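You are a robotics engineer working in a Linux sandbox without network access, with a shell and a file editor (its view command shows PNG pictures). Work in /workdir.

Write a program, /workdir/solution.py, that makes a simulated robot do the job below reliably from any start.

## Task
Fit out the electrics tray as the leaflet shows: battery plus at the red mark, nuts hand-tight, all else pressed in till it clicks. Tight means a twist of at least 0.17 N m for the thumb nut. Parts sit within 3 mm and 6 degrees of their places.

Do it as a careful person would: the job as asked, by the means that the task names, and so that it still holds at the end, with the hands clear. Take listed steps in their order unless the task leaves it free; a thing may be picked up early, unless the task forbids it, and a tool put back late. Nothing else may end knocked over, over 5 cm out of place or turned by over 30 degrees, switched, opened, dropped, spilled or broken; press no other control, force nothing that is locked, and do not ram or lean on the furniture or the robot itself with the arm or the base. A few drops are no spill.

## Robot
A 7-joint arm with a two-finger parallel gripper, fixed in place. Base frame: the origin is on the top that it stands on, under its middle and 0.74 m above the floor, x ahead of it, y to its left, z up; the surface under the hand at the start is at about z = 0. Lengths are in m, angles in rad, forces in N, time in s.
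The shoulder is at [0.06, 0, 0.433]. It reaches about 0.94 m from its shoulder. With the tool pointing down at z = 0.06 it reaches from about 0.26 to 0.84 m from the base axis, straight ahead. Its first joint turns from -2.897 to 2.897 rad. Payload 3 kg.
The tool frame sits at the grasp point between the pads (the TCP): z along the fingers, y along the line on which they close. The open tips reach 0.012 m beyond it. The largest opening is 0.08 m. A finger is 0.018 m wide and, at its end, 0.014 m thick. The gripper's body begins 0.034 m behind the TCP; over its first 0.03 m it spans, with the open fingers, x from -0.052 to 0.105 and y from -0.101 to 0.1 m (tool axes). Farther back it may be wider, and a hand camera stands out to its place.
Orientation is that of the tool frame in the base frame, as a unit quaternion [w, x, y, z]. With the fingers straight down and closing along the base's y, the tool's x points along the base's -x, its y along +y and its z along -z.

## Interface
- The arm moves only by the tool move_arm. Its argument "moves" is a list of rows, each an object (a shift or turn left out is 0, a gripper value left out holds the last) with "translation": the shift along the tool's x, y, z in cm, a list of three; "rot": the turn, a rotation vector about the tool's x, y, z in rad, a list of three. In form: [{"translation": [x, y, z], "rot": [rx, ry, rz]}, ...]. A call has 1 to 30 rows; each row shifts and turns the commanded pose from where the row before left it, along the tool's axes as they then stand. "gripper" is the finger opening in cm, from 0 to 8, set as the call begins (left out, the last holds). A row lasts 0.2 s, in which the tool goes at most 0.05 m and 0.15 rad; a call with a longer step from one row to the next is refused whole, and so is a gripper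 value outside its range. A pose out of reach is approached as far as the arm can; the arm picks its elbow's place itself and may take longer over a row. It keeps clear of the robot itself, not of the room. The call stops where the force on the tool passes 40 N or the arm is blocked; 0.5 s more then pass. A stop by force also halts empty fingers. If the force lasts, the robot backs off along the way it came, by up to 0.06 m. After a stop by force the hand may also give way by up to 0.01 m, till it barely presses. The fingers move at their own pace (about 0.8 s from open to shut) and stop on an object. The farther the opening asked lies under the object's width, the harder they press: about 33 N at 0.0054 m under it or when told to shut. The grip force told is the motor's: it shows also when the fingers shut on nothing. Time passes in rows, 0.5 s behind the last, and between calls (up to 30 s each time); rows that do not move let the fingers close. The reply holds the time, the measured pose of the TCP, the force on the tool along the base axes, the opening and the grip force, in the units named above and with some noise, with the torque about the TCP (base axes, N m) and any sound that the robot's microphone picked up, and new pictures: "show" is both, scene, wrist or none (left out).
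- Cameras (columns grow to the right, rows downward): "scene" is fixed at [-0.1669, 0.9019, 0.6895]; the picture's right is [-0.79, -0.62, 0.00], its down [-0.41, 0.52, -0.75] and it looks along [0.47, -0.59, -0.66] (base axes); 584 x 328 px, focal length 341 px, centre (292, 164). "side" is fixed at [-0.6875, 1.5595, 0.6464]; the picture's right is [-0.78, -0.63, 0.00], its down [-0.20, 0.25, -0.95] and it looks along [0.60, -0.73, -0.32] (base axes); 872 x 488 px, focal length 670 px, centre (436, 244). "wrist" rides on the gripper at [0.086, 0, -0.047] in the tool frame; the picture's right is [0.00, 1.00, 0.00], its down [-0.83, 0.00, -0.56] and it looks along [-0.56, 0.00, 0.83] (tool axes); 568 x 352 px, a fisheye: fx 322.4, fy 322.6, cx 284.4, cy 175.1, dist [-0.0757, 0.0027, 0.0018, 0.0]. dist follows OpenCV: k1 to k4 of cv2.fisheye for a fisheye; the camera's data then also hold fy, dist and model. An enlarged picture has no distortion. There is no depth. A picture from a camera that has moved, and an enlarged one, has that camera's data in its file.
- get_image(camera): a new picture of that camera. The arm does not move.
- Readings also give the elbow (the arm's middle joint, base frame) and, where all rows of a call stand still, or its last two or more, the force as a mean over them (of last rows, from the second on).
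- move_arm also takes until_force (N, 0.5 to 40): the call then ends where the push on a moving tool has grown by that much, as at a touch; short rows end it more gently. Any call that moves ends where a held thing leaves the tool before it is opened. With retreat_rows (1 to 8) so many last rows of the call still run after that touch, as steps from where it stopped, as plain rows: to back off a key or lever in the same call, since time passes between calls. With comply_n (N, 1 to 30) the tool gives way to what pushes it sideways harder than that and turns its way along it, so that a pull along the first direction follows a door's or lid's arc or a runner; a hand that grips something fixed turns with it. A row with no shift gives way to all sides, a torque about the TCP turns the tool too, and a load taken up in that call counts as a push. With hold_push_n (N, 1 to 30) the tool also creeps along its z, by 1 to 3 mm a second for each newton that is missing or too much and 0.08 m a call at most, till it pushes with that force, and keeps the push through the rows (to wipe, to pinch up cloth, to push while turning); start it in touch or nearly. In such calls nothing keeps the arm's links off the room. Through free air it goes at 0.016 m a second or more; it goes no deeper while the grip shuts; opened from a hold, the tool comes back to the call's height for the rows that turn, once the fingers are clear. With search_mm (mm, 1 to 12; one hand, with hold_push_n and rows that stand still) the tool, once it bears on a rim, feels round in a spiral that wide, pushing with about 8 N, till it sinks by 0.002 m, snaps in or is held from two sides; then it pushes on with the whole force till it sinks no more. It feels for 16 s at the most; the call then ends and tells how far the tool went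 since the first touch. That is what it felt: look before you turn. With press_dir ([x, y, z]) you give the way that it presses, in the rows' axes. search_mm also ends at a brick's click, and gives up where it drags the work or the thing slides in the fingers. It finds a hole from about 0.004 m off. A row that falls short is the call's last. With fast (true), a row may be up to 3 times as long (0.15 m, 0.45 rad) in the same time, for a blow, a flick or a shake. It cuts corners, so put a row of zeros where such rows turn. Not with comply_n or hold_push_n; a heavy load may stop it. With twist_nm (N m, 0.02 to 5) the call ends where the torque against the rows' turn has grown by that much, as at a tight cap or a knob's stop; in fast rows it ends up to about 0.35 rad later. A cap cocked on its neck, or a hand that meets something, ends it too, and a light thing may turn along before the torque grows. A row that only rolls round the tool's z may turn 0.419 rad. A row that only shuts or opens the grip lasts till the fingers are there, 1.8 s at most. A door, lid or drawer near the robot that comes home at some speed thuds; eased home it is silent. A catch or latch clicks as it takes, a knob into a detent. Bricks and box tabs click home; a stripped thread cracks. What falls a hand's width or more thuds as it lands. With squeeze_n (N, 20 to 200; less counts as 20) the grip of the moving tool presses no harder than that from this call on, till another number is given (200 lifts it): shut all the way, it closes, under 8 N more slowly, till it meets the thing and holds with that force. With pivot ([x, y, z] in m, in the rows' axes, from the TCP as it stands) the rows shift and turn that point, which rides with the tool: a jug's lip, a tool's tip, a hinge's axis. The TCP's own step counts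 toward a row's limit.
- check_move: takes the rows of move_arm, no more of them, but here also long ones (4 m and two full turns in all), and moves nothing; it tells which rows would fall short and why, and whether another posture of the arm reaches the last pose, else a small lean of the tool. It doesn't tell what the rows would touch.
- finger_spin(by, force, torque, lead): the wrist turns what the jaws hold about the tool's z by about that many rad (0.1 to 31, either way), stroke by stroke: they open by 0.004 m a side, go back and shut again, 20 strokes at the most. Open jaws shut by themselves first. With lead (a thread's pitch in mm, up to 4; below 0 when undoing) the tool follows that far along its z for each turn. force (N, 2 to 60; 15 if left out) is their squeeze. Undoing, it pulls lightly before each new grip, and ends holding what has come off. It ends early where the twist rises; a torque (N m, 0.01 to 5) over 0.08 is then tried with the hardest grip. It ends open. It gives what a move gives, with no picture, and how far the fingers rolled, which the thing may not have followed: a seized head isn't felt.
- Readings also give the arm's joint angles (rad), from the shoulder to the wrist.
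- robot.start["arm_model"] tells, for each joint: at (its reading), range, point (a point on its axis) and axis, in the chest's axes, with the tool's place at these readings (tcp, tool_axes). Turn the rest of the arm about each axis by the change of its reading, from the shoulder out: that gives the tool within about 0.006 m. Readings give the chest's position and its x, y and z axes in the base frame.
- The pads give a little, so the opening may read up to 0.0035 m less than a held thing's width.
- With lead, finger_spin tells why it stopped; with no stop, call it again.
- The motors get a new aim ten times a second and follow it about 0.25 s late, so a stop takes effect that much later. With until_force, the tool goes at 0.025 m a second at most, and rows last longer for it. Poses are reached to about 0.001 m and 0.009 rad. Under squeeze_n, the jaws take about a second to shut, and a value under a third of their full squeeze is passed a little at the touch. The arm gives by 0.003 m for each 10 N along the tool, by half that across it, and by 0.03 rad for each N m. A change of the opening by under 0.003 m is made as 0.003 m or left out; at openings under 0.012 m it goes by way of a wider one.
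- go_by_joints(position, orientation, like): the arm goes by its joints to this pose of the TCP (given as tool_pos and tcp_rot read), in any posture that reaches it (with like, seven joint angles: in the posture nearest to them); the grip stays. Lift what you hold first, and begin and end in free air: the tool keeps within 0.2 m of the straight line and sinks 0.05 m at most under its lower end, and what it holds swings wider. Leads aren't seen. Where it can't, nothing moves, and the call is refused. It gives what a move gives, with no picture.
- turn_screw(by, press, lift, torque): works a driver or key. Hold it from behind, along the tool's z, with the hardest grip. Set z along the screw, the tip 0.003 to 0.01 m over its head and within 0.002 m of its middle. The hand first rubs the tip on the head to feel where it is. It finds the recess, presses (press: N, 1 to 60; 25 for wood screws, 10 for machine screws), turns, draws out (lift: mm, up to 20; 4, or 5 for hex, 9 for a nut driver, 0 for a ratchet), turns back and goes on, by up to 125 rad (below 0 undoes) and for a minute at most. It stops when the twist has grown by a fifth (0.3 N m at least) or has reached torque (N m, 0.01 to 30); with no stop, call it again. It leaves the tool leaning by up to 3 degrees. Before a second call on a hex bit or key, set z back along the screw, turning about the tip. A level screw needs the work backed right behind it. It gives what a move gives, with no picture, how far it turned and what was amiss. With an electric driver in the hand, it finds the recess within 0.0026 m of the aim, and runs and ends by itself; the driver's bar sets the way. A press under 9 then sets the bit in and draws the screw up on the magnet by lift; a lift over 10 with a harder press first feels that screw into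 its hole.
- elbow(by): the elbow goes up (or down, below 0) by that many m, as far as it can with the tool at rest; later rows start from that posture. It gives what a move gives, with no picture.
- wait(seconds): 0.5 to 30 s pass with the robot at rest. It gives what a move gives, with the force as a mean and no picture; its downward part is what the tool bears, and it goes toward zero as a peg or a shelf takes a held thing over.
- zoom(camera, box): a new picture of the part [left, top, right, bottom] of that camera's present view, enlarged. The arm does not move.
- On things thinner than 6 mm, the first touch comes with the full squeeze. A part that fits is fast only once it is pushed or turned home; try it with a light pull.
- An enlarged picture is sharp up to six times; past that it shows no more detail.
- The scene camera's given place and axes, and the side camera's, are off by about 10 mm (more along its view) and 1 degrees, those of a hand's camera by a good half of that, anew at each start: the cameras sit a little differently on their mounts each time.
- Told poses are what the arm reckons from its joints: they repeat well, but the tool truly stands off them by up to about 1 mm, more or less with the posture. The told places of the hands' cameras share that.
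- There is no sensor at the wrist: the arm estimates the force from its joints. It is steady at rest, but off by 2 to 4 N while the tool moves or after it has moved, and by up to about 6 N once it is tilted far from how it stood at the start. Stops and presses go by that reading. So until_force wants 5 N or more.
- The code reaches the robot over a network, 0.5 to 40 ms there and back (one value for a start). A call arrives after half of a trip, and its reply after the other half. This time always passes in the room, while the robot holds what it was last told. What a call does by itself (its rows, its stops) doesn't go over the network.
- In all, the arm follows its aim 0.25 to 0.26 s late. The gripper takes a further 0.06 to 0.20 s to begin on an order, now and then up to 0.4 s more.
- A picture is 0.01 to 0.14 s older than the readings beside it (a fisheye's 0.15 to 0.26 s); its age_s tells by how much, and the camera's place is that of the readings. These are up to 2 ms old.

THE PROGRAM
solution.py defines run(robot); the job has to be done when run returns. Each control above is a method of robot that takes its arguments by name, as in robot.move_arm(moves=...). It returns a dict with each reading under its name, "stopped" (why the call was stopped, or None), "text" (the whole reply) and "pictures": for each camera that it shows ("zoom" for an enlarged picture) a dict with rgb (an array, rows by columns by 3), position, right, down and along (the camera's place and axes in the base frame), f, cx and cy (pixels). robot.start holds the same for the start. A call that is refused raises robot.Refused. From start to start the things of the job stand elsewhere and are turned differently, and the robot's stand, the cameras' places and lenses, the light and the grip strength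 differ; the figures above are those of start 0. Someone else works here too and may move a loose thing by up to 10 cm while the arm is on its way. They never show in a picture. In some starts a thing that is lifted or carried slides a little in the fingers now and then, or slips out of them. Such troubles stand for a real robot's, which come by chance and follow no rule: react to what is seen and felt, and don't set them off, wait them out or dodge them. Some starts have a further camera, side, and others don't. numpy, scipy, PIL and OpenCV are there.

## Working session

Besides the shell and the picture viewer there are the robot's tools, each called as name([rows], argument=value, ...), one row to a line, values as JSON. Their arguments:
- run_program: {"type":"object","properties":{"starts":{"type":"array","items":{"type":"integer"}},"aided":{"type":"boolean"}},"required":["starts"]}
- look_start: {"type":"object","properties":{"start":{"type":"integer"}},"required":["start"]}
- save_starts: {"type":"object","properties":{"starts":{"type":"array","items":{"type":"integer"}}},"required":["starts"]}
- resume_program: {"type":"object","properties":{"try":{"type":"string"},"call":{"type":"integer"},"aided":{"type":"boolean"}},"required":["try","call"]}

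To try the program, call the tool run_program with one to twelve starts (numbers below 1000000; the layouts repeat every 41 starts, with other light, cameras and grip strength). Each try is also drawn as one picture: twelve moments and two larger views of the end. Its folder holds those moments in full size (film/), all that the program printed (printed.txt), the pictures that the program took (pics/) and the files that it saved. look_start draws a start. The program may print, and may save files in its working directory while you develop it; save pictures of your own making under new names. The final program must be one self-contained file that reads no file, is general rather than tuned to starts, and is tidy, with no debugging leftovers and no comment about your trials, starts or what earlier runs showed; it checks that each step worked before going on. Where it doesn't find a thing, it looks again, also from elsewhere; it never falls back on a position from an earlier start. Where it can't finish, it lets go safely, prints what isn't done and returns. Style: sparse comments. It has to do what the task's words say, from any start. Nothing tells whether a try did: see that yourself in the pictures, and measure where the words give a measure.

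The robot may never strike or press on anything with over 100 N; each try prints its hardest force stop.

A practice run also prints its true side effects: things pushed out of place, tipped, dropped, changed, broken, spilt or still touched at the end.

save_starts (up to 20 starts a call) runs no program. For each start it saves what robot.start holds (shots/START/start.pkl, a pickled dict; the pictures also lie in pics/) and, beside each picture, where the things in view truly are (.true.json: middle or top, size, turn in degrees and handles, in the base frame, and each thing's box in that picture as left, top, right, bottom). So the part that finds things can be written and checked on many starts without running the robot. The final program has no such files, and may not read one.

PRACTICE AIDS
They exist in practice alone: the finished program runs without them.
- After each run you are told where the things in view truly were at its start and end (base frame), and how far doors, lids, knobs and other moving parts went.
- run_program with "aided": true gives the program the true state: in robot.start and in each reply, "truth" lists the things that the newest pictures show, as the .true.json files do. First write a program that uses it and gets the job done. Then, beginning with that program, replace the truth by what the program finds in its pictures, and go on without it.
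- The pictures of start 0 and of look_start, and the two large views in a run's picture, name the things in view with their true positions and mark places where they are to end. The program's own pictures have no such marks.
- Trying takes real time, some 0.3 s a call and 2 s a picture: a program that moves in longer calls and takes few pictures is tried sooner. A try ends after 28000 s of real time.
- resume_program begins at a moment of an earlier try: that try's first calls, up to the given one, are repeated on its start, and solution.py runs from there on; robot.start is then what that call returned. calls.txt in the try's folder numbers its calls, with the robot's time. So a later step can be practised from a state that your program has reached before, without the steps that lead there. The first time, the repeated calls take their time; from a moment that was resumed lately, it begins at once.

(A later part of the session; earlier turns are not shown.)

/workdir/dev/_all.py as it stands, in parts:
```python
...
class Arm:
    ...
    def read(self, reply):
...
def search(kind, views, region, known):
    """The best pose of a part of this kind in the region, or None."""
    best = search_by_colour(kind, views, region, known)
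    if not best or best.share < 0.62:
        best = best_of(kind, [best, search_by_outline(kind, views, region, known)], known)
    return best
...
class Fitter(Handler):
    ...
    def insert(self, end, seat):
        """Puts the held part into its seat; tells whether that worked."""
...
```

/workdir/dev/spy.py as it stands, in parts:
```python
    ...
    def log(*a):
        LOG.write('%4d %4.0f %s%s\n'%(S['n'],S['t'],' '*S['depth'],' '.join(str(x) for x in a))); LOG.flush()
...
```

```bash
cd /workdir; sed -n 418,470p runs/047_start130/log.txt | cut -c1-170; cat dev/drives.py | head -30
```

```text
 760 1052   . move [ 91.9 -40.3  59.3] F [2.6 1.3 1.9] w41.8 ['stopped in row 7: UF']
 761 1055  drive [ 92.6 -40.5  54.6]/y0,t-8 [regulator 95] = -3.89 
 766 1060  view 91 (568, 568) drift [ 0.5 -0.  -0. ] tool [ 90.9 -40.6  74.8]/y0,t-8
 766 1060  in_hand 1.37 shift [-9.2 -1.6  4.9] turn [ 0.3 13.3 -0.1] w41.8 ERR[ 8.  -3.4 -8.3] tilt 13/32
 772 1066   . move [ 80.3 -37.8  58.1] F [2.3 0.7 2.1] w41.8 ['stopped in row 4: UF']
 773 1068   . move [ 80.1 -38.   57.9] F [2.2 1.1 0.9] w41.8 ['stopped in row 6: UF']
 773 1068  drive [ 81.1 -37.7  51.1]/y0,t-21 [regulator 95] = 6.85 
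 777 1070  view 92 (568, 568) drift [ 0.6 -0.1  0.1] tool [ 81.9 -38.4  75.3]/y0,t-21
 777 1070  in_hand 1.59 shift [ 0.7  1.4 -0.1] turn [-0.2 -0.  -0. ] w41.8 ERR[ 8.8 -1.3 -6.9] tilt 0/46
 784 1079   . move [ 81.7 -41.3  50. ] F [-0.2  0.7  3.2] w41.8 ['stopped in row 11: UF']
 785 1081   . move [ 80.9 -41.1  48.6] F [0.3 0.7 2.2] w41.8 ['stopped in row 10: UF']
 785 1081  drive [ 81.8 -41.6  51.2]/y0,t-21 [regulator 95] = -2.60 
 789 1084  view 93 (568, 568) drift [ 0.6 -0.1  0.2] tool [ 82.7 -40.6  72.9]/y0,t-21
 789 1084  in_hand 1.42 shift [10.6  0.9 -4.2] turn [ 0.4 -2.  -0.1] w41.8 ERR[-2.2 -0.6 -4.7] tilt 2/48
 794 1090   . move [ 90.1 -40.9  54.9] F [ 1.9 -0.8  0.7] w41.8 ['stopped in row 5: UF']
 795 1092   . move [ 90.1 -40.9  54.9] F [1.7 0.1 0.2] w41.8 ['stopped in row 5: UF']
 795 1092  drive [ 90.7 -41.2  48.6]/y0,t-19 [regulator 95] = 6.25 
 799 1094  view 94 (568, 568) drift [0.5 0.2 0.3] tool [ 93.4 -40.5  72.7]/y0,t-19
 799 1094  in_hand 1.50 shift [ 0.2 -0.6 -0.3] turn [-0.1  0.2 -0. ] w41.8 ERR[-3.2 -1.  -4.8] tilt 0/46
 803 1100   . move [ 95.5 -40.3  55.2] F [0.8 0.9 0.4] w41.8 ['stopped in row 6: UF']
 803 1100  drive [ 95.8 -40.6  48.4]/y0,t-19 [regulator 95] = 6.73 
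 804 1107  . move [ 95.2 -41.   55. ] F [ 1.  -0.7  0.1] w41.8 ['the tool went since the first touch: [-0.0004, 0.0004, 0.0]', 'stopped in row 1: it sank and bears again,
 805 1108 = False 
 805 1108 ending <regulator None> 42.43 [regulator 95] = Plan(3.7   Seat95^0  ) 
 805 1108 insert [ 95. -40.  25.]/y-180,t180 [regulator 95]
 810 1116  view 95 (568, 568) drift [ 0.5 -0.6  0.2] tool [ 96.6 -40.   72.5]/y-179,t-19
 810 1116  in_hand 1.59 shift [-0.4 -1.   0.6] turn [ 0.  -0.2 -0.1] w41.8 ERR[-0.4 -1.4 -5.4] tilt 0/46
 814 1122   . move [ 97.5 -40.6  54.8] F [2.7 0.6 3.1] w41.8 ['stopped in row 6: UF']
 815 1124   . move [ 97.5 -40.8  53.7] F [1.  0.4 0.9] w41.8 ['stopped in row 11: UF']
 815 1124  drive [ 97.2 -40.4  48.9]/y-179,t-19 [regulator 95] = 4.81 
 819 1127  view 96 (568, 568) drift [ 0.7 -0.7  0. ] tool [ 96.8 -41.   72.4]/y-179,t-19
 819 1127  in_hand 1.38 shift [16.1  0.4 -6.3] turn [0.  0.  0.8] w41.8 ERR[17.1 -2.7 -5.9] tilt 0/43
 826 1135   . move [ 79.8 -39.4  53.1] F [0.  0.4 1.9] w41.8 ['stopped in row 7: UF']
 827 1138  drive [ 80.  -40.3  48.4]/y-178,t-19 [regulator 95] = -4.43 
 831 1141  view 97 (568, 568) drift [ 0.4 -0.8 -0.3] tool [ 79.  -40.   67.1]/y-179,t-19
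 831 1141  in_hand 1.32 shift [16.2  2.  -6.2] turn [0.  6.8 0.4] w41.8 ERR[38.  -4.  -4.2] tilt 7/20
 837 1150  drive [ 63.3 -38.8  47.4]/y-178,t-26 [regulator 95] = -6.94 
 843 1156  view 98 (568, 568) drift [ 0.3 -0.8 -0.3] tool [ 61.7 -38.3  64.5]/y-178,t-26
 843 1156  in_hand 1.23 shift [ 2.6 -3.7 -0.7] turn [ 0.1 -8.8 -0.1] w41.8 ERR[38.3 -0.4 -2.3] tilt 8/27
 843 1156 = False 
 843 1156 ending <regulator None> 43.11 [regulator 95] = Plan(18.4   floor  ) 
 843 1156 set_down [ 7.5 -0.1  3.2]/y-1,t163 [regulator 95]
 843 1156  free_spot <regulator None> [ 7.5 -0.1  3.2]/y-1,t163 43.11 [ 61.7 -38.3  64.5] [regulator 95] = [-112.5 -200.1    3.2]/y-1,t163 
 848 1163  view 99 (568, 568) drift [-0.   0.1  0.2] tool [ -82.8 -197.3   43.6]/y0,t-34
 848 1163  in_hand 0.64 shift [2.9 0.5 8.3] turn [-0.5 -4.4  0.2] w41.8 ERR[-36.9  -3.2 -15.4] tilt 21/35
 851 1166  view 100 (568, 568) drift [0.1 0.3 0.2] tool [ -83.  -197.3   63.9]/y0,t-34
 851 1166  in_hand 0.73 shift [-9.4  3.  -6.9] turn [-0.3 -5.1  0.2] w41.8 ERR[-36.1  -0.1   3.4] tilt 21/35
 854 1171  . move [ -88.9 -201.4   15.5] F [1.8 2.6 2. ] w41.8 ['stopped in row 5: UF']
 855 1172  . move [ -88.9 -201.6   15.5] F [1.8 2.8 2.1] w41.8 ['stopped in row 3: UF']
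 856 1172  release [-112.1 -200.2    3.2]/y-1,t163 False
 858 1175 inspect <regulator [-117.6 -200.1   21.4]>
 861 1177  view 101 (568, 568) drift [0.1 0.6 0.1] tool [-126.4 -198.1  146.3]/y0,t-5
 864 1182  view 102 (568, 568) drift [0.  0.1 0. ] tool [-115.4 -195.1  146.2]/y-120,t-5
import sys,re,glob
for run in sys.argv[1:]:
  for f in sorted(glob.glob('/workdir/runs/%s_start*/log.txt'%run)):
    L=open(f).read().split('\n'); out=[]
    for i,l in enumerate(L):
        if ' drive ' in l and 'fuse -' in l and 'cover' not in l and '=' in l:
            d=float(l.split('=')[-1].split()[0]); t=re.search(r',t(-?\d+)',l)[1]
            prev=[x for x in L[i-8:i] if '. move' in x]; h=[x for x in L[i-14:i] if 'in_hand' in x][-1]
            w=re.search(r'w([\d.]+)',h.split('turn')[1])[1]; e=re.search(r'ERR\[(.*?)\] tilt (\S+)',h)
            snap=[x for x in prev[-3:] if 'snap' in x]
            s=[x for x in L[i+1:i+5] if 'sighted' in x] if d<1.5 or snap else []
            F=re.search(r'F \[(.*?)\]',prev[-1])[1].split()[2] if prev else ''
            if float(w)<9: out.append('w%s t%s d%.1f F%s %s%s'%(w,t,d,F,'S' if snap else '',(' z'+re.search(r'ERR\[(.*?)\]',s[0])[1].split()[2]) if s and 'ERR' in s[0] else ''))
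    print(f.split('/')[-2],' | '.join(out))
```

```bash
cd /workdir; python3 - <<'E'
import glob,re
for name in ('regulator 95','ignition unit 95','relay -100','relay -35','flasher 30','red cap','black cap','fuse cover'):
    print('==',name)
    for f in sorted(glob.glob('runs/04[67]_start*/log.txt')):
        L=open(f).read().split('\n'); out=[]
        for i,l in enumerate(L):
            if ' drive ' in l and '['+name in l:
                d=float(l.split('=')[-1].split()[0]); z=float(re.search(r'drive \[(.*?)\]',l)[1].split()[2]); j=i-1; st=[]
                while '. move' in L[j]:
                    st.insert(0,'%.1f%s'%(float(re.search(r'move \[(.*?)\]',L[j])[1].split()[2])-z,'S' if 'snap' in L[j] else '')); j-=1
                out.append('('+','.join(st)+')')
            if ' press <' in l and '['+name in l:
                out.append('P'+('S' if any('snap' in x for x in L[i:i+7]) else ''))
        if out: print(f.split('/')[1][9:],''.join(out)[:90],end=' | ')
    print()
E
```

```text
== regulator 95
122 (8.9,0.8S,0.8) | 145 (9.2,1.6,0.3S) | 84 (2.4,0.4S) | 87 (20.1,20.2)(20.7)(20.4)(20.7)(20.4,20.4)(20.8)(20.1,19.5,19.2)(20.5)(19.6,19.7)(19.9,19.8) | 90 (0.8S,0.8) | 94 (1.8,0.3S) | 98 (0.6S,0.6) | 126 (1.5,0.2S) | 127 (9.1,9.3)(1.6,0.1S) | 130 (1.4,-0.7)(0.9,-2.3)(-0.2,-1.0)(4.7)(7.0,6.8)(-1.2,-2.6)(6.3,6.3)(6.8)(5.9,4.8)(4.7)()(7.9 | 132 (1.5,-1.4S) | 133 (7.7,0.9,-3.6S) | 134 (1.5,1.1)(1.8,0.4S) | 136 (7.8,7.7)(7.8,7.8)(8.5,8.3,8.5)(8.0,8.0)(8.2,8.1)(8.0,8.0)(8.2)(8.4,8.3) | 138 (0.6,-0.8S) | 
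== ignition unit 95
122 (1.0,0.0S) | 145 (4.2,2.5S) | 84 (3.7,2.2S) | 87 (1.7,0.2S) | 90 (8.0,6.7)(6.8) | 94 (2.9,1.1S) | 98 (0.9S,0.9) | 126 (2.3,1.0S) | 127 (12.0,4.3,2.8S) | 130 (-0.5S) | 132 (10.0,9.7)(2.0,0.8S) | 133 (2.6,1.1S) | 134 (0.5,-0.6S) | 136 (3.6,2.1S) | 138 (1.8,0.4S) | 
== relay -100
122 (-0.8S) | 145 (12.6,9.6,1.1S,1.1) | 84 (0.8S,0.7) | 87 (13.6,5.7,1.7S) | 90 (0.0S,0.0) | 94 (1.4S,1.4) | 98 (1.5S,1.5) | 126 (11.6,-0.7S) | 127 (-0.7S) | 130 (-0.8S) | 132 (0.6S,0.7) | 133 (-0.3S) | 134 (-0.7S) | 136 (-0.8S) | 137 (-1.7S) | 138 (-0.7S) | 
== relay -35
122 (-0.7S) | 145 (-0.4S) | 84 (-0.7S) | 87 (11.6,-0.1S) | 90 (-0.5S) | 94 (-0.6S) | 98 (-1.1S) | 126 (11.2,-0.4S) | 127 (-0.5S) | 130 (1.7,-0.6S) | 132 (-0.3S) | 133 (8.2,3.3,-1.3S) | 134 (-0.4S) | 136 (-1.0S) | 137 (-0.6S) | 138 (-0.8S) | 
== flasher 30
122 (1.1S,1.1) | 145 (0.3S,0.4) | 84 (15.7)(0.7S,0.6) | 87 (0.5,-0.5S) | 90 (0.5S,0.5) | 94 (0.7S,0.7) | 98 (0.1,-1.2S) | 126 (0.9,-0.3S) | 127 (-0.3S) | 130 (-0.2S) | 132 (0.6S,0.6) | 133 (2.3,-1.4S) | 134 (-0.1S) | 136 (0.1S,0.1) | 138 (-0.3S) | 
== red cap
122 (-0.4S) | 145 (-1.0S) | 84 (-0.8S) | 87 (-0.3S) | 90 (-0.9S) | 94 (-0.6S) | 98 (-0.4S) | 126 (-1.3S) | 127 (-2.0S) | 130 (-1.7S) | 132 (-1.8S) | 133 (-1.2S) | 134 (-1.0S) | 136 (-0.9S) | 138 (-0.9S) | 
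== black cap
122 (-2.2S) | 145 (-0.5S) | 84 (-1.6S) | 87 (-0.6S) | 90 (-0.9S) | 94 (-0.4S) | 98 (-1.4S) | 126 (-2.5S) | 127 (-1.6S) | 130 (-1.4S) | 132 (-1.8S) | 133 (-1.4S) | 134 (-1.5S) | 136 (-2.4S) | 138 (-1.7S) | 
== fuse cover
122 (0.0S)P | 145 (0.0S,0.0) | 84 (0.8,-0.2S)PP | 87 (6.6,3.6,3.6)(4.2,4.1)(0.7,-0.8S)PP | 90 (-0.1S)PP | 94 (-0.5S)PP | 98 (1.2,0.0S)PP | 126 (-0.4,-0.7)PS | 127 (0.2)PS | 130 (0.9,0.6)PS | 132 (0.6)PS | 133 (0.9,-0.5S) | 134 (0.8,0.5)PS | 136 (0.1S,0.1) | 137 (0.2,0.0)PS | 138 (-0.2S) | 
```

```bash
cd /workdir; a=$(grep -n "###### \[regulator" runs/047_start136/log.txt | head -1 | cut -d: -f1); b=$(grep -n "###### \[ignition" runs/047_start136/log.txt | head -1 | cut -d: -f1); sed -n ${a},${b}p runs/047_start136/log.txt | grep -v "\. move\| view" | cut -c1-170; for r in runs/04[67]*; do a=$(grep -n "###### \[regulator" $r/log.txt | head -1 | cut -d: -f1); b=$(grep -n "###### \[ignition" $r/log.txt | head -1 | cut -d: -f1); [ -n "$b" ] && echo $r && sed -n ${a},${b}p $r/log.txt | grep -A3 "insert" | grep -m1 "in_hand" | cut -c1-170; done
```

```text
 715  985 ###### [regulator 95]
 715  985 inspect <regulator [402.7 131.5  21. ]>
 722  994  locate <regulator [402.7 131.5  21. ]> _ = Find([401.2 131.3  19.7] z[1.0, -0.07, 0.0] 0.79 free) ERR[-1.1 -0.9 -1.3] tilt 89/90 
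 722  994 next_step <regulator [401.2 131.3  19.7]> [regulator 95] = Plan(4.5 regulator P=[408.2 130.9  32. ]/y-184,t-37 floor w42 ) 
 722  994 pick Plan(4.5 regulator P=[408.2 130.9  32. ]/y-184,t-37 floor w42 )
 726  998  sighted regulator True Find([400.6 133.2  19.7] z[0.99, -0.17, 0.0] 0.70 R) ERR[-1.7  0.9 -1.3] tilt 89/90  moved 4.2
 732 1006  descend [407.5 132.   32. ]/y-189,t-37 [0. 0. 1.] 14.00 = 0.09 
 735 1010 = True 
 735 1010 set_down [0. 0. 0.]/y0,t180 [regulator 95]
 735 1010  free_spot <regulator None> [0. 0. 0.]/y0,t180 42.00 [406.7 131.4  65.3] [regulator 95] = [440. 180.   0.]/y-22,t180 
 739 1016  in_hand 1.39 shift [ 0.4  0.1 -0.6] turn [ 0.4 -1.   0.4] w41.9 ERR[-0.7 -1.3  0.4] tilt 1/2
 744 1023  release [440.  179.8   0. ]/y-22,t180 True
 746 1025 next_step <regulator [440.  179.8  19. ]> [regulator 95] = Plan(0.5 regulator P=[440.  179.8  28.7]/y-202,t0 Seat95^0 w42 ) 
 746 1025 pick Plan(0.5 regulator P=[440.  179.8  28.7]/y-202,t0 Seat95^0 w42 )
 751 1030  sighted regulator True Find([438.2 179.9  19. ] z[0.0, -0.0, 1.0] 0.89 R) ERR[-1.6 -1.1 -0. ] tilt 0/0  moved 1.9
 757 1038  descend [438.2 179.9  28.7]/y-202,t0 [0. 0. 1.] 14.00 = -0.31 
 760 1042 = True 
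 760 1042 insert [ 95. -40.  25.]/y-180,t180 [regulator 95]
 764 1047  in_hand 1.27 shift [-6.9 -2.3  3.4] turn [-0.2 -3.3 -0. ] w41.9 ERR[ 8.9 -2.4 -3.7] tilt 3/0
 771 1055  drive [ 88.2 -37.7  57.2]/y0,t3 [regulator 95] = 7.64 
 775 1058  in_hand 1.50 shift [ 0.3  0.4 -0.3] turn [ 0.  -0.3 -0.4] w41.9 ERR[ 8.1 -2.6 -4.2] tilt 0/3
 782 1065  drive [ 88.5 -38.1  57. ]/y0,t3 [regulator 95] = 7.87 
 787 1076  in_hand 1.52 shift [ 0.  -0.3 -0.2] turn [-0.1 -0.1 -0.1] w41.9 ERR[ 7.7 -1.9 -4. ] tilt 0/3
 795 1085  drive [ 87.3 -37.8  56.7]/y0,t3 [regulator 95] = 8.48 
 799 1088  in_hand 1.49 shift [0.5 0.2 0.2] turn [-0.1  0.1 -0.1] w41.9 ERR[ 7.4 -2.4 -3.9] tilt 0/3
 806 1095  drive [ 90.4 -37.9  56.8]/y0,t3 [regulator 95] = 7.91 
 811 1106  in_hand 1.49 shift [ 0.1  0.1 -0.2] turn [-0.1 -0.2 -0. ] w41.9 ERR[ 7.6 -2.6 -3.6] tilt 0/3
 818 1113  drive [ 89.2 -36.8  56.7]/y0,t3 [regulator 95] = 8.17 
 822 1116  in_hand 1.48 shift [-0.  -0.2 -0.2] turn [-0.1  0.  -0.2] w41.9 ERR[ 8.1 -2.2 -3.2] tilt 0/3
 829 1123  drive [ 89.1 -39.   56.4]/y0,t3 [regulator 95] = 7.91 
 834 1143  in_hand 1.49 shift [0.1 0.1 0.3] turn [-0.2 -0.1 -0.2] w41.9 ERR[ 8.3 -2.3 -3.2] tilt 0/3
 841 1150  drive [ 86.8 -37.7  56.7]/y-1,t4 [regulator 95] = 8.14 
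 845 1153  in_hand 1.48 shift [-0.2  0.2 -0.3] turn [-0.  0.  0.] w41.9 ERR[ 8.1 -2.5 -4.2] tilt 0/3
 850 1160  drive [ 91.4 -38.   56.5]/y-1,t4 [regulator 95] = 8.35 
 852 1170  release [103.4 -41.4  25. ]/y-180,t180
 856 1174  sighted  False Find([102.9 -41.8  44. ] z[0.0, 0.0, 1.0] 0.50 R) ERR[ 7.4 -2.9 -0. ] tilt 0/0  moved 0.8
 856 1174 = True 
 856 1174 inspect <regulator [103.4 -41.4  44. ]>
 862 1180  locate <regulator [103.4 -41.4  44. ]> _ = Find([ 94.8 -39.9  43.6] z[-0.0, 0.0, 1.0] 0.88 R) ERR[-0.7 -1.  -0.4] tilt 0/0 
 862 1180 finish <regulator [ 94.8 -39.9  43.6]> [regulator 95]
 862 1180 ###### [ignition unit 95]
runs/046_start122
 666  955  in_hand 1.51 shift [ 0.3  0.7 -0.7] turn [-0.1 -1.6 -0.1] w41.7 ERR[ 0.4 -0.5  0.3] tilt 1/0
runs/046_start145
 821 1212  in_hand 1.49 shift [-0.5  1.  -0.6] turn [ 0.1 -1.4  0.1] w41.9 ERR[ 0.2 -1.3  0.6] tilt 1/0
runs/046_start84
 882 1240  in_hand 1.42 shift [-0.5 -0.6 -0.7] turn [-0.3 -1.5  0.4] w41.8 ERR[-0.4 -1.4  0.6] tilt 1/0
runs/046_start87
 758 1074  in_hand 0.85 shift [-0.4  0.5  6.4] turn [ 0.5 -3.8  0.2] w41.3 ERR[-0.4 -5.7  7.6] tilt 4/2
runs/046_start90
 739 1100  in_hand 1.56 shift [ 0.8  0.4 -0.3] turn [-0.3 -1.7  0.3] w41.6 ERR[ 0.1 -0.1  0.2] tilt 1/0
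runs/046_start94
 834 1349  in_hand 1.70 shift [-1.2 -0.  -0.3] turn [-0.5 -1.  -0.1] w41.8 ERR[-0.3  0.5  0.3] tilt 1/0
runs/046_start98
 743 1148  in_hand 1.54 shift [ 0.5  1.2 -0.4] turn [-0.1 -1.7  0.1] w41.8 ERR[-0.6 -0.2  0.9] tilt 1/0
runs/047_start126
1019 1488  in_hand 1.60 shift [ 2.9  0.6 -0.5] turn [-0.  -1.  -0.1] w41.8 ERR[0.7 0.3 0.3] tilt 1/0
runs/047_start127
1041 1477  in_hand 1.53 shift [-2.4  1.9  0.7] turn [-0.2 -0.7  0.2] w41.7 ERR[ 0.  -4.2  0.1] tilt 0/0
runs/047_start130
 718  999  in_hand 1.53 shift [-0.5  0.3 -0.3] turn [ 0.1 -1.3  0.3] w41.8 ERR[ 0.6 -1.7 -0.5] tilt 0/0
runs/047_start132
 928 1271  in_hand 1.56 shift [-1.2  0.5 -0. ] turn [-0.4 -1.1 -0.2] w41.8 ERR[ 1.1 -0.4  0.1] tilt 0/0
runs/047_start133
 951 1292  in_hand 1.45 shift [-0.  -0.9  0.7] turn [ 0.3 -1.4  0.7] w41.9 ERR[ 1.  -0.5 -0.6] tilt 1/0
runs/047_start134
 842 1232  in_hand 1.49 shift [ 0.1 -0.1  0.2] turn [0.1 0.8 0.1] w41.8 ERR[ 0.6 -0.2  0.6] tilt 0/0
runs/047_start136
 764 1047  in_hand 1.27 shift [-6.9 -2.3  3.4] turn [-0.2 -3.3 -0. ] w41.9 ERR[ 8.9 -2.4 -3.7] tilt 3/0
runs/047_start138
 661  934  in_hand 1.51 shift [ 0.8 -0.   1.1] turn [-0.3 -0.2 -0.5] w41.9 ERR[ 1.3 -1.  -0.4] tilt 0/0
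```

```bash
cd /workdir/dev; grep -n -B1 "in_hand 1.27 shift \[-6.9" ../runs/047_start136/log.txt | cut -c1-100; grep -n -B1 "in_hand 1.53 shift \[-0.5  0.3" ../runs/047_start130/log.txt | cut -c1-100; grep -n -B1 "in_hand 1.53 shift \[-2.4" ../runs/047_start127/log.txt | cut -c1-100; sed -n 9,40p sv.py
```

```text
437- 764 1047  view 95 (568, 568) drift [ 0.6 -0.2  0.8] tool [ 95.4 -39.1  77.2]/y0,t0
438: 764 1047  in_hand 1.27 shift [-6.9 -2.3  3.4] turn [-0.2 -3.3 -0. ] w41.9 ERR[ 8.9 -2.4 -3.7] t
401- 718  999  view 87 (568, 568) drift [0.5 0.1 0.2] tool [ 94.4 -40.1  79. ]/y0,t0
402: 718  999  in_hand 1.53 shift [-0.5  0.3 -0.3] turn [ 0.1 -1.3  0.3] w41.8 ERR[ 0.6 -1.7 -0.5] t
606-1041 1477  view 132 (568, 568) drift [-0.8  0.1  0.1] tool [ 94.5 -40.1  78.1]/y0,t0
607:1041 1477  in_hand 1.53 shift [-2.4  1.9  0.7] turn [-0.2 -0.7  0.2] w41.7 ERR[ 0.  -4.2  0.1] t
    D=spy(sys.argv[1]); ims=[]; size=int(os.environ.get('SZ',480)); ov=int(os.environ.get('OV',1))
    for a in sys.argv[2:]:
        i,*rest=a.split(':'); v=getview(D,int(i)); m=v.meta; shapes=[]
        if m.get('find'): shapes.append((KINDS[m['find'][0]].shape,m['find'][1]))
        if 'G2' in m: shapes.append((KINDS[m['held'][0]].shape,m['tool']@inv(m['G2'])))
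        if ov>1: shapes.append((BENCH,np.eye(4)))
        if not ov: shapes=[]
        if rest:
            r=list(map(float,rest[0].split(',')))
            c=np.array(r[:3]) if len(r)>1 else carry(shapes[0][1],[(0,0,9)])[0] if shapes else m['tool'][:3,3]
            img=crop(v,c,r[-1],size,shapes)
        else:
            k=size/max(v.rgb.shape[:2]); img=cv2.resize(v.rgb,None,fx=k,fy=k,interpolation=cv2.INTER_AREA)
            for s,T in shapes: draw(img,v,s,T,k=k)
            img=np.pad(img,((0,size-img.shape[0]),(0,size-img.shape[1]),(0,0)))
        cv2.putText(img,a,(5,18),0,0.6,(255,255,0),2); ims.append(img)
    n=int(os.environ.get('COLS',3)); ims+= [ims[0]*0]*(-len(ims)%n)
    save('a',np.vstack([np.hstack(ims[i:i+n]) for i in range(0,len(ims),n)]))
```

```bash
cd /workdir; ls; wc -l src/*; ls runs | tail -30; ls dev
```

```text
dev
pics
runs
shots
solution.py
src
start0
viz
   178 src/10_geometry.py
   239 src/20_arm.py
   399 src/30_seeing.py
   147 src/40_bench.py
   134 src/45_parts.py
   185 src/47_search.py
   305 src/50_station.py
   145 src/60_planning.py
   517 src/62_planner.py
   209 src/70_lookout.py
   577 src/80_fitter.py
    12 src/90_run.py
  3047 total
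044_start43
044_start49
044_start57
044_start67
044_start79
044_start80
044_start81
044_start86
045_start12
045_start3
046_start108
046_start120
046_start121
046_start122
046_start145
046_start84
046_start87
046_start90
046_start94
046_start98
047_start124
047_start126
047_start127
047_start130
047_start132
047_start133
047_start134
047_start136
047_start137
047_start138
BP.pkl
_all.py
ba.py
ba3.pkl
big.py
build.sh
cal_0.pkl
cal_1.pkl
cal_10.pkl
cal_11.pkl
cal_12.pkl
cal_13.pkl
cal_14.pkl
cal_15.pkl
cal_16.pkl
cal_17.pkl
cal_18.pkl
cal_19.pkl
cal_2.pkl
cal_20.pkl
cal_21.pkl
cal_22.pkl
cal_23.pkl
cal_24.pkl
cal_25.pkl
cal_26.pkl
cal_27.pkl
cal_28.pkl
cal_29.pkl
cal_3.pkl
cal_30.pkl
cal_31.pkl
cal_32.pkl
cal_33.pkl
cal_34.pkl
cal_35.pkl
cal_36.pkl
cal_37.pkl
cal_38.pkl
cal_39.pkl
cal_4.pkl
cal_40.pkl
cal_5.pkl
cal_6.pkl
cal_7.pkl
cal_8.pkl
cal_9.pkl
clicks.py
col.pkl
collect.py
d1.txt
d2.txt
det.py
det_0.pkl
det_1.pkl
det_10.pkl
det_11.pkl
det_12.pkl
det_13.pkl
det_14.pkl
det_15.pkl
det_16.pkl
det_17.pkl
det_18.pkl
det_19.pkl
det_2.pkl
det_20.pkl
det_21.pkl
det_22.pkl
det_23.pkl
det_24.pkl
det_25.pkl
det_26.pkl
det_27.pkl
det_28.pkl
det_29.pkl
det_3.pkl
det_30.pkl
det_31.pkl
det_32.pkl
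det_33.pkl
det_34.pkl
det_35.pkl
det_36.pkl
det_37.pkl
det_38.pkl
det_39.pkl
det_4.pkl
det_40.pkl
det_5.pkl
det_6.pkl
det_7.pkl
det_8.pkl
det_9.pkl
dims.py
drifts.py
drives.py
drops.py
e.py
ed.py
exp0.py
exp_body.py
exp_jobs.py
f.sh
g.sh
handgrid.py
hands.py
hues.py
ihc.py
ihf.py
ihs.py
iht.py
kin0.py
leaf.pkl
lg.sh
lib0.py
meas.py
mk.sh
mkhand.py
mock.py
off.py
ph.sh
phys.py
picks.py
pics3.pkl
pock.py
resume.py
rot.py
s1.txt
s2.txt
seg.py
sheet.py
show.py
sim.py
slides.py
slides2.py
spy.py
src_v1
src_v2a
src_v2b
src_v2c
src_v2d
src_v2e
st.py
stats.py
sv.py
t1.py
t10.py
t11.py
t12.py
t13.py
t14.py
t15.py
t16.py
t17.py
t18.py
t19.py
t2.py
t20.py
t21.py
t22.py
t3.py
t30.py
t31.py
t32.py
t33.py
t4.py
t40.py
t41.py
t42.py
t43.py
t44.py
t45.py
t46.py
t47.py
t48.py
t49.py
t5.py
t50.py
t51.py
t52.py
t53.py
t54.py
t55.py
t56.py
t57.py
t58.py
t6.py
t60.py
t61.py
t62.py
t63.py
t7.py
t70.py
t71.py
t72.py
t8.py
t9.py
t_pry.py
tc.py
th.py
th1.py
th2.py
th3.py
th4.py
th5.py
th6.py
th7.py
tmp.pkl
top.py
truths.py
util.py
x.py
x_drag.py
```

```bash
cd /workdir; cat src/70_lookout.py
```

```text
# ---------------------------------------------------------------- keeping track of the parts

STOCK = ([BATTERY, COVER, IGNITION, FLASHER, REGULATOR, RELAY, RELAY, BAR, NUT, NUT, RED_CAP, BLACK_CAP]
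         + [FUSES[amps] for amps in (30, 15, 10, 10, 20, 5)])
ANYWHERE = Boxes.span((-500, 500), (-200, 230), (0, 115))


def difference(kind, A, B):
    """How far apart two poses of a part put its corners."""
    return norm(carry(A, kind.corners)[:, None] - carry(B, kind.corners)).min(1).max()


def slot_poses(kind, T):
    """The ways in which a fuse may lean, if it stands in a slot."""
    for x, y, foot, _ in SLOTS if kind in FUSES.values() and T[2, 2] > 0.8 else ():
        if norm(kind.middle(T)[:2] - (x, y)) < 6:
            poses = pose((x, y, 7), rot(1, steps(1, 1 / 3) * (0.45 if foot == PLATE_TOP else 0.28))) @ pose(-7 * UP)
            return shifted(poses, np.outer(foot - kind.lowest(poses), UP))
    return []


class Lookout(Planner):
    def __init__(self, robot):
        super().__init__(robot)
        self.parts = [Part(kind) for kind in STOCK]
        self.inspected = None
        self.surveys = 0

    def look(self, points, grain=0.3):
        """A view of the points; the arm's frame is set right by it."""
        self.arm.base = self.nominal
        view = self.shoot(points, grain)
        self.arm.base = self.relate(view, self.boxes() + self.load.at(self.arm.T)) @ self.nominal
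        slip = (carry(self.arm.base @ inv(self.nominal), [view.middle])[0] - view.middle) * (1, 1, 0)
        self.nominal = shifted(self.nominal, 0.5 * slip * (norm(slip) > 1.8))
        return view

    def look_from(self, bearing, centre, distance, points, grain=0.3):
        try:
            self.travel(*self.viewpoint(centre, distance, bearing))
        except Trouble:
            return []
        return [self.look(points, grain)]

    def bearings(self):
        present = np.arctan2(self.arm.T[1, 0], self.arm.T[0, 0])
        roomy = 1 if self.arm.q[6] > -0.8 else -1
        return present + roomy * np.array([0, 2.1, 4.2, 1.0])

    def note(self, part, T, sure):
        """The clear cover looks alike from both sides, so it is taken to lie as it did before."""
        if part.kind is COVER and T[:3, 2] @ (UP if part.T is None else part.T[:3, 2]) < 0:
            T = T @ COVER.flip
        part.T, part.last, part.sure = T, part.kind.middle(T), sure

    def seek(self, part, views, region):
        """Searches the views for a part; a pose is offered only once till a close look has confirmed it."""
        find = search(part.kind, views, region, self.scenery + self.boxes() + part.mirages)
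        if find and find.share > 0.42:
            self.note(part, find.T, find.share > 0.72 and find.resting and part.kind is not NUT)
            part.mirages += part.kind.boxes.at(find.T)

    def take_stock(self, views):
        for view in views:
            self.relate(view, self.boxes())
        for part in self.parts:
            if part.T is None:
                self.seek(part, views, TABLE)

    def survey_anew(self):
        self.loose, self.arm.base = ANYWHERE, self.nominal
        self.surveys += 1
        try:
            self.take_stock(self.survey(0.7 * (-1) ** self.surveys))
        finally:
            self.loose = Boxes()

    def hunt(self, part):
        """Looks for a lost part round its last place, then everywhere."""
        if part.last is not None:
            x, y, _ = centre = part.last * (1, 1, 0) + 20 * UP
            part.last, views = None, []
            self.loose = Boxes.block(260, 260, (0, 30 + 2 * part.kind.radius), x, y)
            for bearing in self.bearings():
                if len(views) < 2:
                    views += self.look_from(bearing, centre, 300, centre + CORNERS * (140, 140, 0), 0.45)
            self.loose = Boxes()
            self.seek(part, views, (x - 135, x + 135, y - 135, min(y + 135, 260)))
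        if part.T is None:
            self.survey_anew()
        if part.T is None:
            part.mirages = Boxes()
            raise Trouble('the %s was not found' % part.kind.name)

    def patches(self, part, views):
        kind = part.kind
        return patches_round(kind, views, kind.middle(part.T), kind.radius + 6, self.scenery + FITTINGS + self.boxes(part))

    def locate(self, part, views):
        """The part near the place where it is thought to be."""
        kind, known, patches = part.kind, self.scenery + self.boxes(part), self.patches(part, views)
        if not patches:
            return None
        best = best_of(kind, [refine(kind, patches, T, True, 2.5, 0.3) for T in slot_poses(kind, part.T)], known)
        if best and best.share > 0.62:
            return best
        x, y, _ = centre = kind.middle(part.T)
        far = 14 + kind.radius
        best = settle(kind, patches, part.T)
        for enough, attempt in ((0.85, lambda: search_near(kind, views, centre, 14, known)),
                                (0.72, lambda: search_by_colour(kind, views, (x - far, x + far, y - far, y + far), known))):
            if best.share < enough:
                best = max(best, attempt() or best, key=lambda find: find.score)
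        if kind is NUT:
            best = max(best, settle(kind, patches, best.T @ kind.flip), key=lambda find: find.score)
        return best

    def inspect(self, part):
        """Looks closely at a part from several sides; one that is not there counts as lost."""
        kind, centre, views, find = part.kind, part.kind.middle(part.T), [], None
        points = centre + CORNERS * (kind.radius + 22) * (1, 1, 0.5)
        for bearing in self.bearings():
            views += self.look_from(bearing, centre, 130 + 1.7 * kind.radius, points, 0.3 + kind.radius / 600)
            if len(views) > 1:
                find = self.locate(part, views)
                if len(views) > 2 or not find or not 0.4 < find.share < 0.7:
                    break
        if not find or find.share < 0.5:
            part.T, part.sure = None, False
            return
        self.note(part, find.T, True)
        self.inspected, part.mirages = part, Boxes()
        for other in self.parts:
            if other is not part and other.T is not None and not other.seat:
                patches = other.kind.boxes.at(other.T).distance(centre).min() < kind.radius + 25 and self.patches(other, views)
                find = patches and settle(other.kind, patches, other.T)
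                if find and find.share > 0.65:
                    self.note(other, find.T, other.sure)

    def glance(self, part, also=()):
        points = part.kind.middle(part.T) + CORNERS * (part.kind.radius + 20) * (1, 1, 0.4)
        return self.look(np.r_[points, np.reshape(also, (-1, 3))], 0.3 + part.kind.radius / 400)

    def sighted(self, part, views=None, lifts=(0,)):
        """Tells whether the part lies as thought, by a look from where the hand is; small shifts are taken over."""
        kind = part.kind
        patches = self.patches(part, views or [self.glance(part)])
        find = patches and max((refine(kind, patches, shifted(part.T, UP * lift), True, rise=0.05) for lift in lifts),
                               key=lambda find: find.score)
        if find and not find.hidden and find.share > 0.55 and difference(kind, find.T, part.T) < 4 + kind.radius / 20:
            self.note(part, find.T, True)
        else:
            part.sure = part is self.inspected and (not find or find.hidden or find.share > 0.38)
        return part.sure

    def seams(self):
        shape = Shape(1)
        for side in (-1, 1):
            start = np.array([9, side * (self.arm.width / 2 + 9.3), -2])
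            shape.edge(start, start + 10 * UP, EYE[0], EYE[0], -side * EYE[1], shape.FLAT, True)
        return shape

    def play(self, view):
        """How far the pair of fingers stands off the tool's middle, by the seams behind their pads."""
        seams, hand = self.seams(), self.arm.T
        patch = Patch(view, hand[:3, 3], self.arm.width / 2 + 25, 'bright', 0.15)
        patch.blockers = Boxes()
        off, = align(seams, [patch], lambda x: [inv(view.T) @ hand @ pose(EYE[1] * x)], [1.5], (2, 1.2, 0.7))
        good, due = support(seams, [patch], hand @ pose(EYE[1] * off))
        return np.clip(off, -1.3, 1.3) * (good > max(0.65 * due, 6))

    def in_hand(self, view, part, loose=False):
        """The grip on a held part, which may have slid or turned, and how well the view bears it out."""
        kind, hand, held = part.kind, self.arm.T, inv(part.centred)
        size = np.clip(kind.radius / 11.5, 1, 2.3)
        pads = fingers(self.arm.width - 1.2, self.arm.width).at(hand)
        patch = Patch(view, kind.middle(hand @ held), kind.radius + 12 * size, kind.colour, 0.15 * size, pads, kind.accent)
        to_camera = inv(view.T) @ hand
        sight = unit((kind.middle(held) - inv(to_camera)[:3, 3]) * (1, 0, 1))
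        axes = np.array([sight, EYE[1], np.cross(sight, EYE[1])])

        def attempt(start):
            def place(x):
                return moved(start, np.r_[x[:3] @ axes, x[3:]], kind.centre)

            spread, reaches = (0.8, 0.8, 0.8, 0.02, 0.04, 0.02), np.sqrt(size) * np.array([1.5, 1, 0.6, 0.4])
            found = place(align(kind.shape, [patch], lambda x: [to_camera @ place(x)], spread, reaches))
            counts = support(kind.shape, [patch], hand @ found), snugness(kind.shape, patch, hand @ found, 0.15 * size)
            slide, turn = norm((kind.middle(found) - kind.middle(held))[::2]), norm(spin_of(found[:3, :3] @ held[:3, :3].T))
            return (sum(good / max(due, 1.5 * kind.radius) for good, due in counts)
                    - 0.16 * np.tanh(slide / size / 2) - (0.45 if loose else 1.2) * turn), found

        def best_of_moves(origin, moves):
            return max((attempt(moved(origin, move, kind.centre)) for move in moves), key=lambda item: item[0])

        slides = grid(size * steps(6.75, 0.75), steps(1.2, 1.2), size * steps(6.75, 0.75))
        turns = grid([0], steps(0.3, 0.1) if loose else steps(0.06, 0.06), [0])
        poses = np.array([moved(held, np.r_[0, 0, 0, turn], kind.centre) for turn in turns])
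        votes, moves = patch.sweep(kind.shape, hand @ poses, slides @ axes @ hand[:3, :3].T, 0.5 * size), [np.zeros(6)]
        for _ in range(9):
            i, j = np.unravel_index(votes.argmax(), votes.shape)
            moves.append(np.r_[slides[j] @ axes, turns[i]])
            votes[:, norm((slides - slides[j]) / (2.5, 1.5, 1.2)) < size] = -np.inf
        found = best_of_moves(held, moves)[1]
        found = best_of_moves(found, [np.r_[size * far * sight, 0, 0, 0] for far in steps(6, 1.2)])[1]
        score, found = best_of_moves(found, [(0, y, 0, 0, turn, 0) for y in steps(1.3, 1.3) for turn in steps(0.12, 0.12)])
        return (inv(found) if score > 0.55 else part.G), score
```

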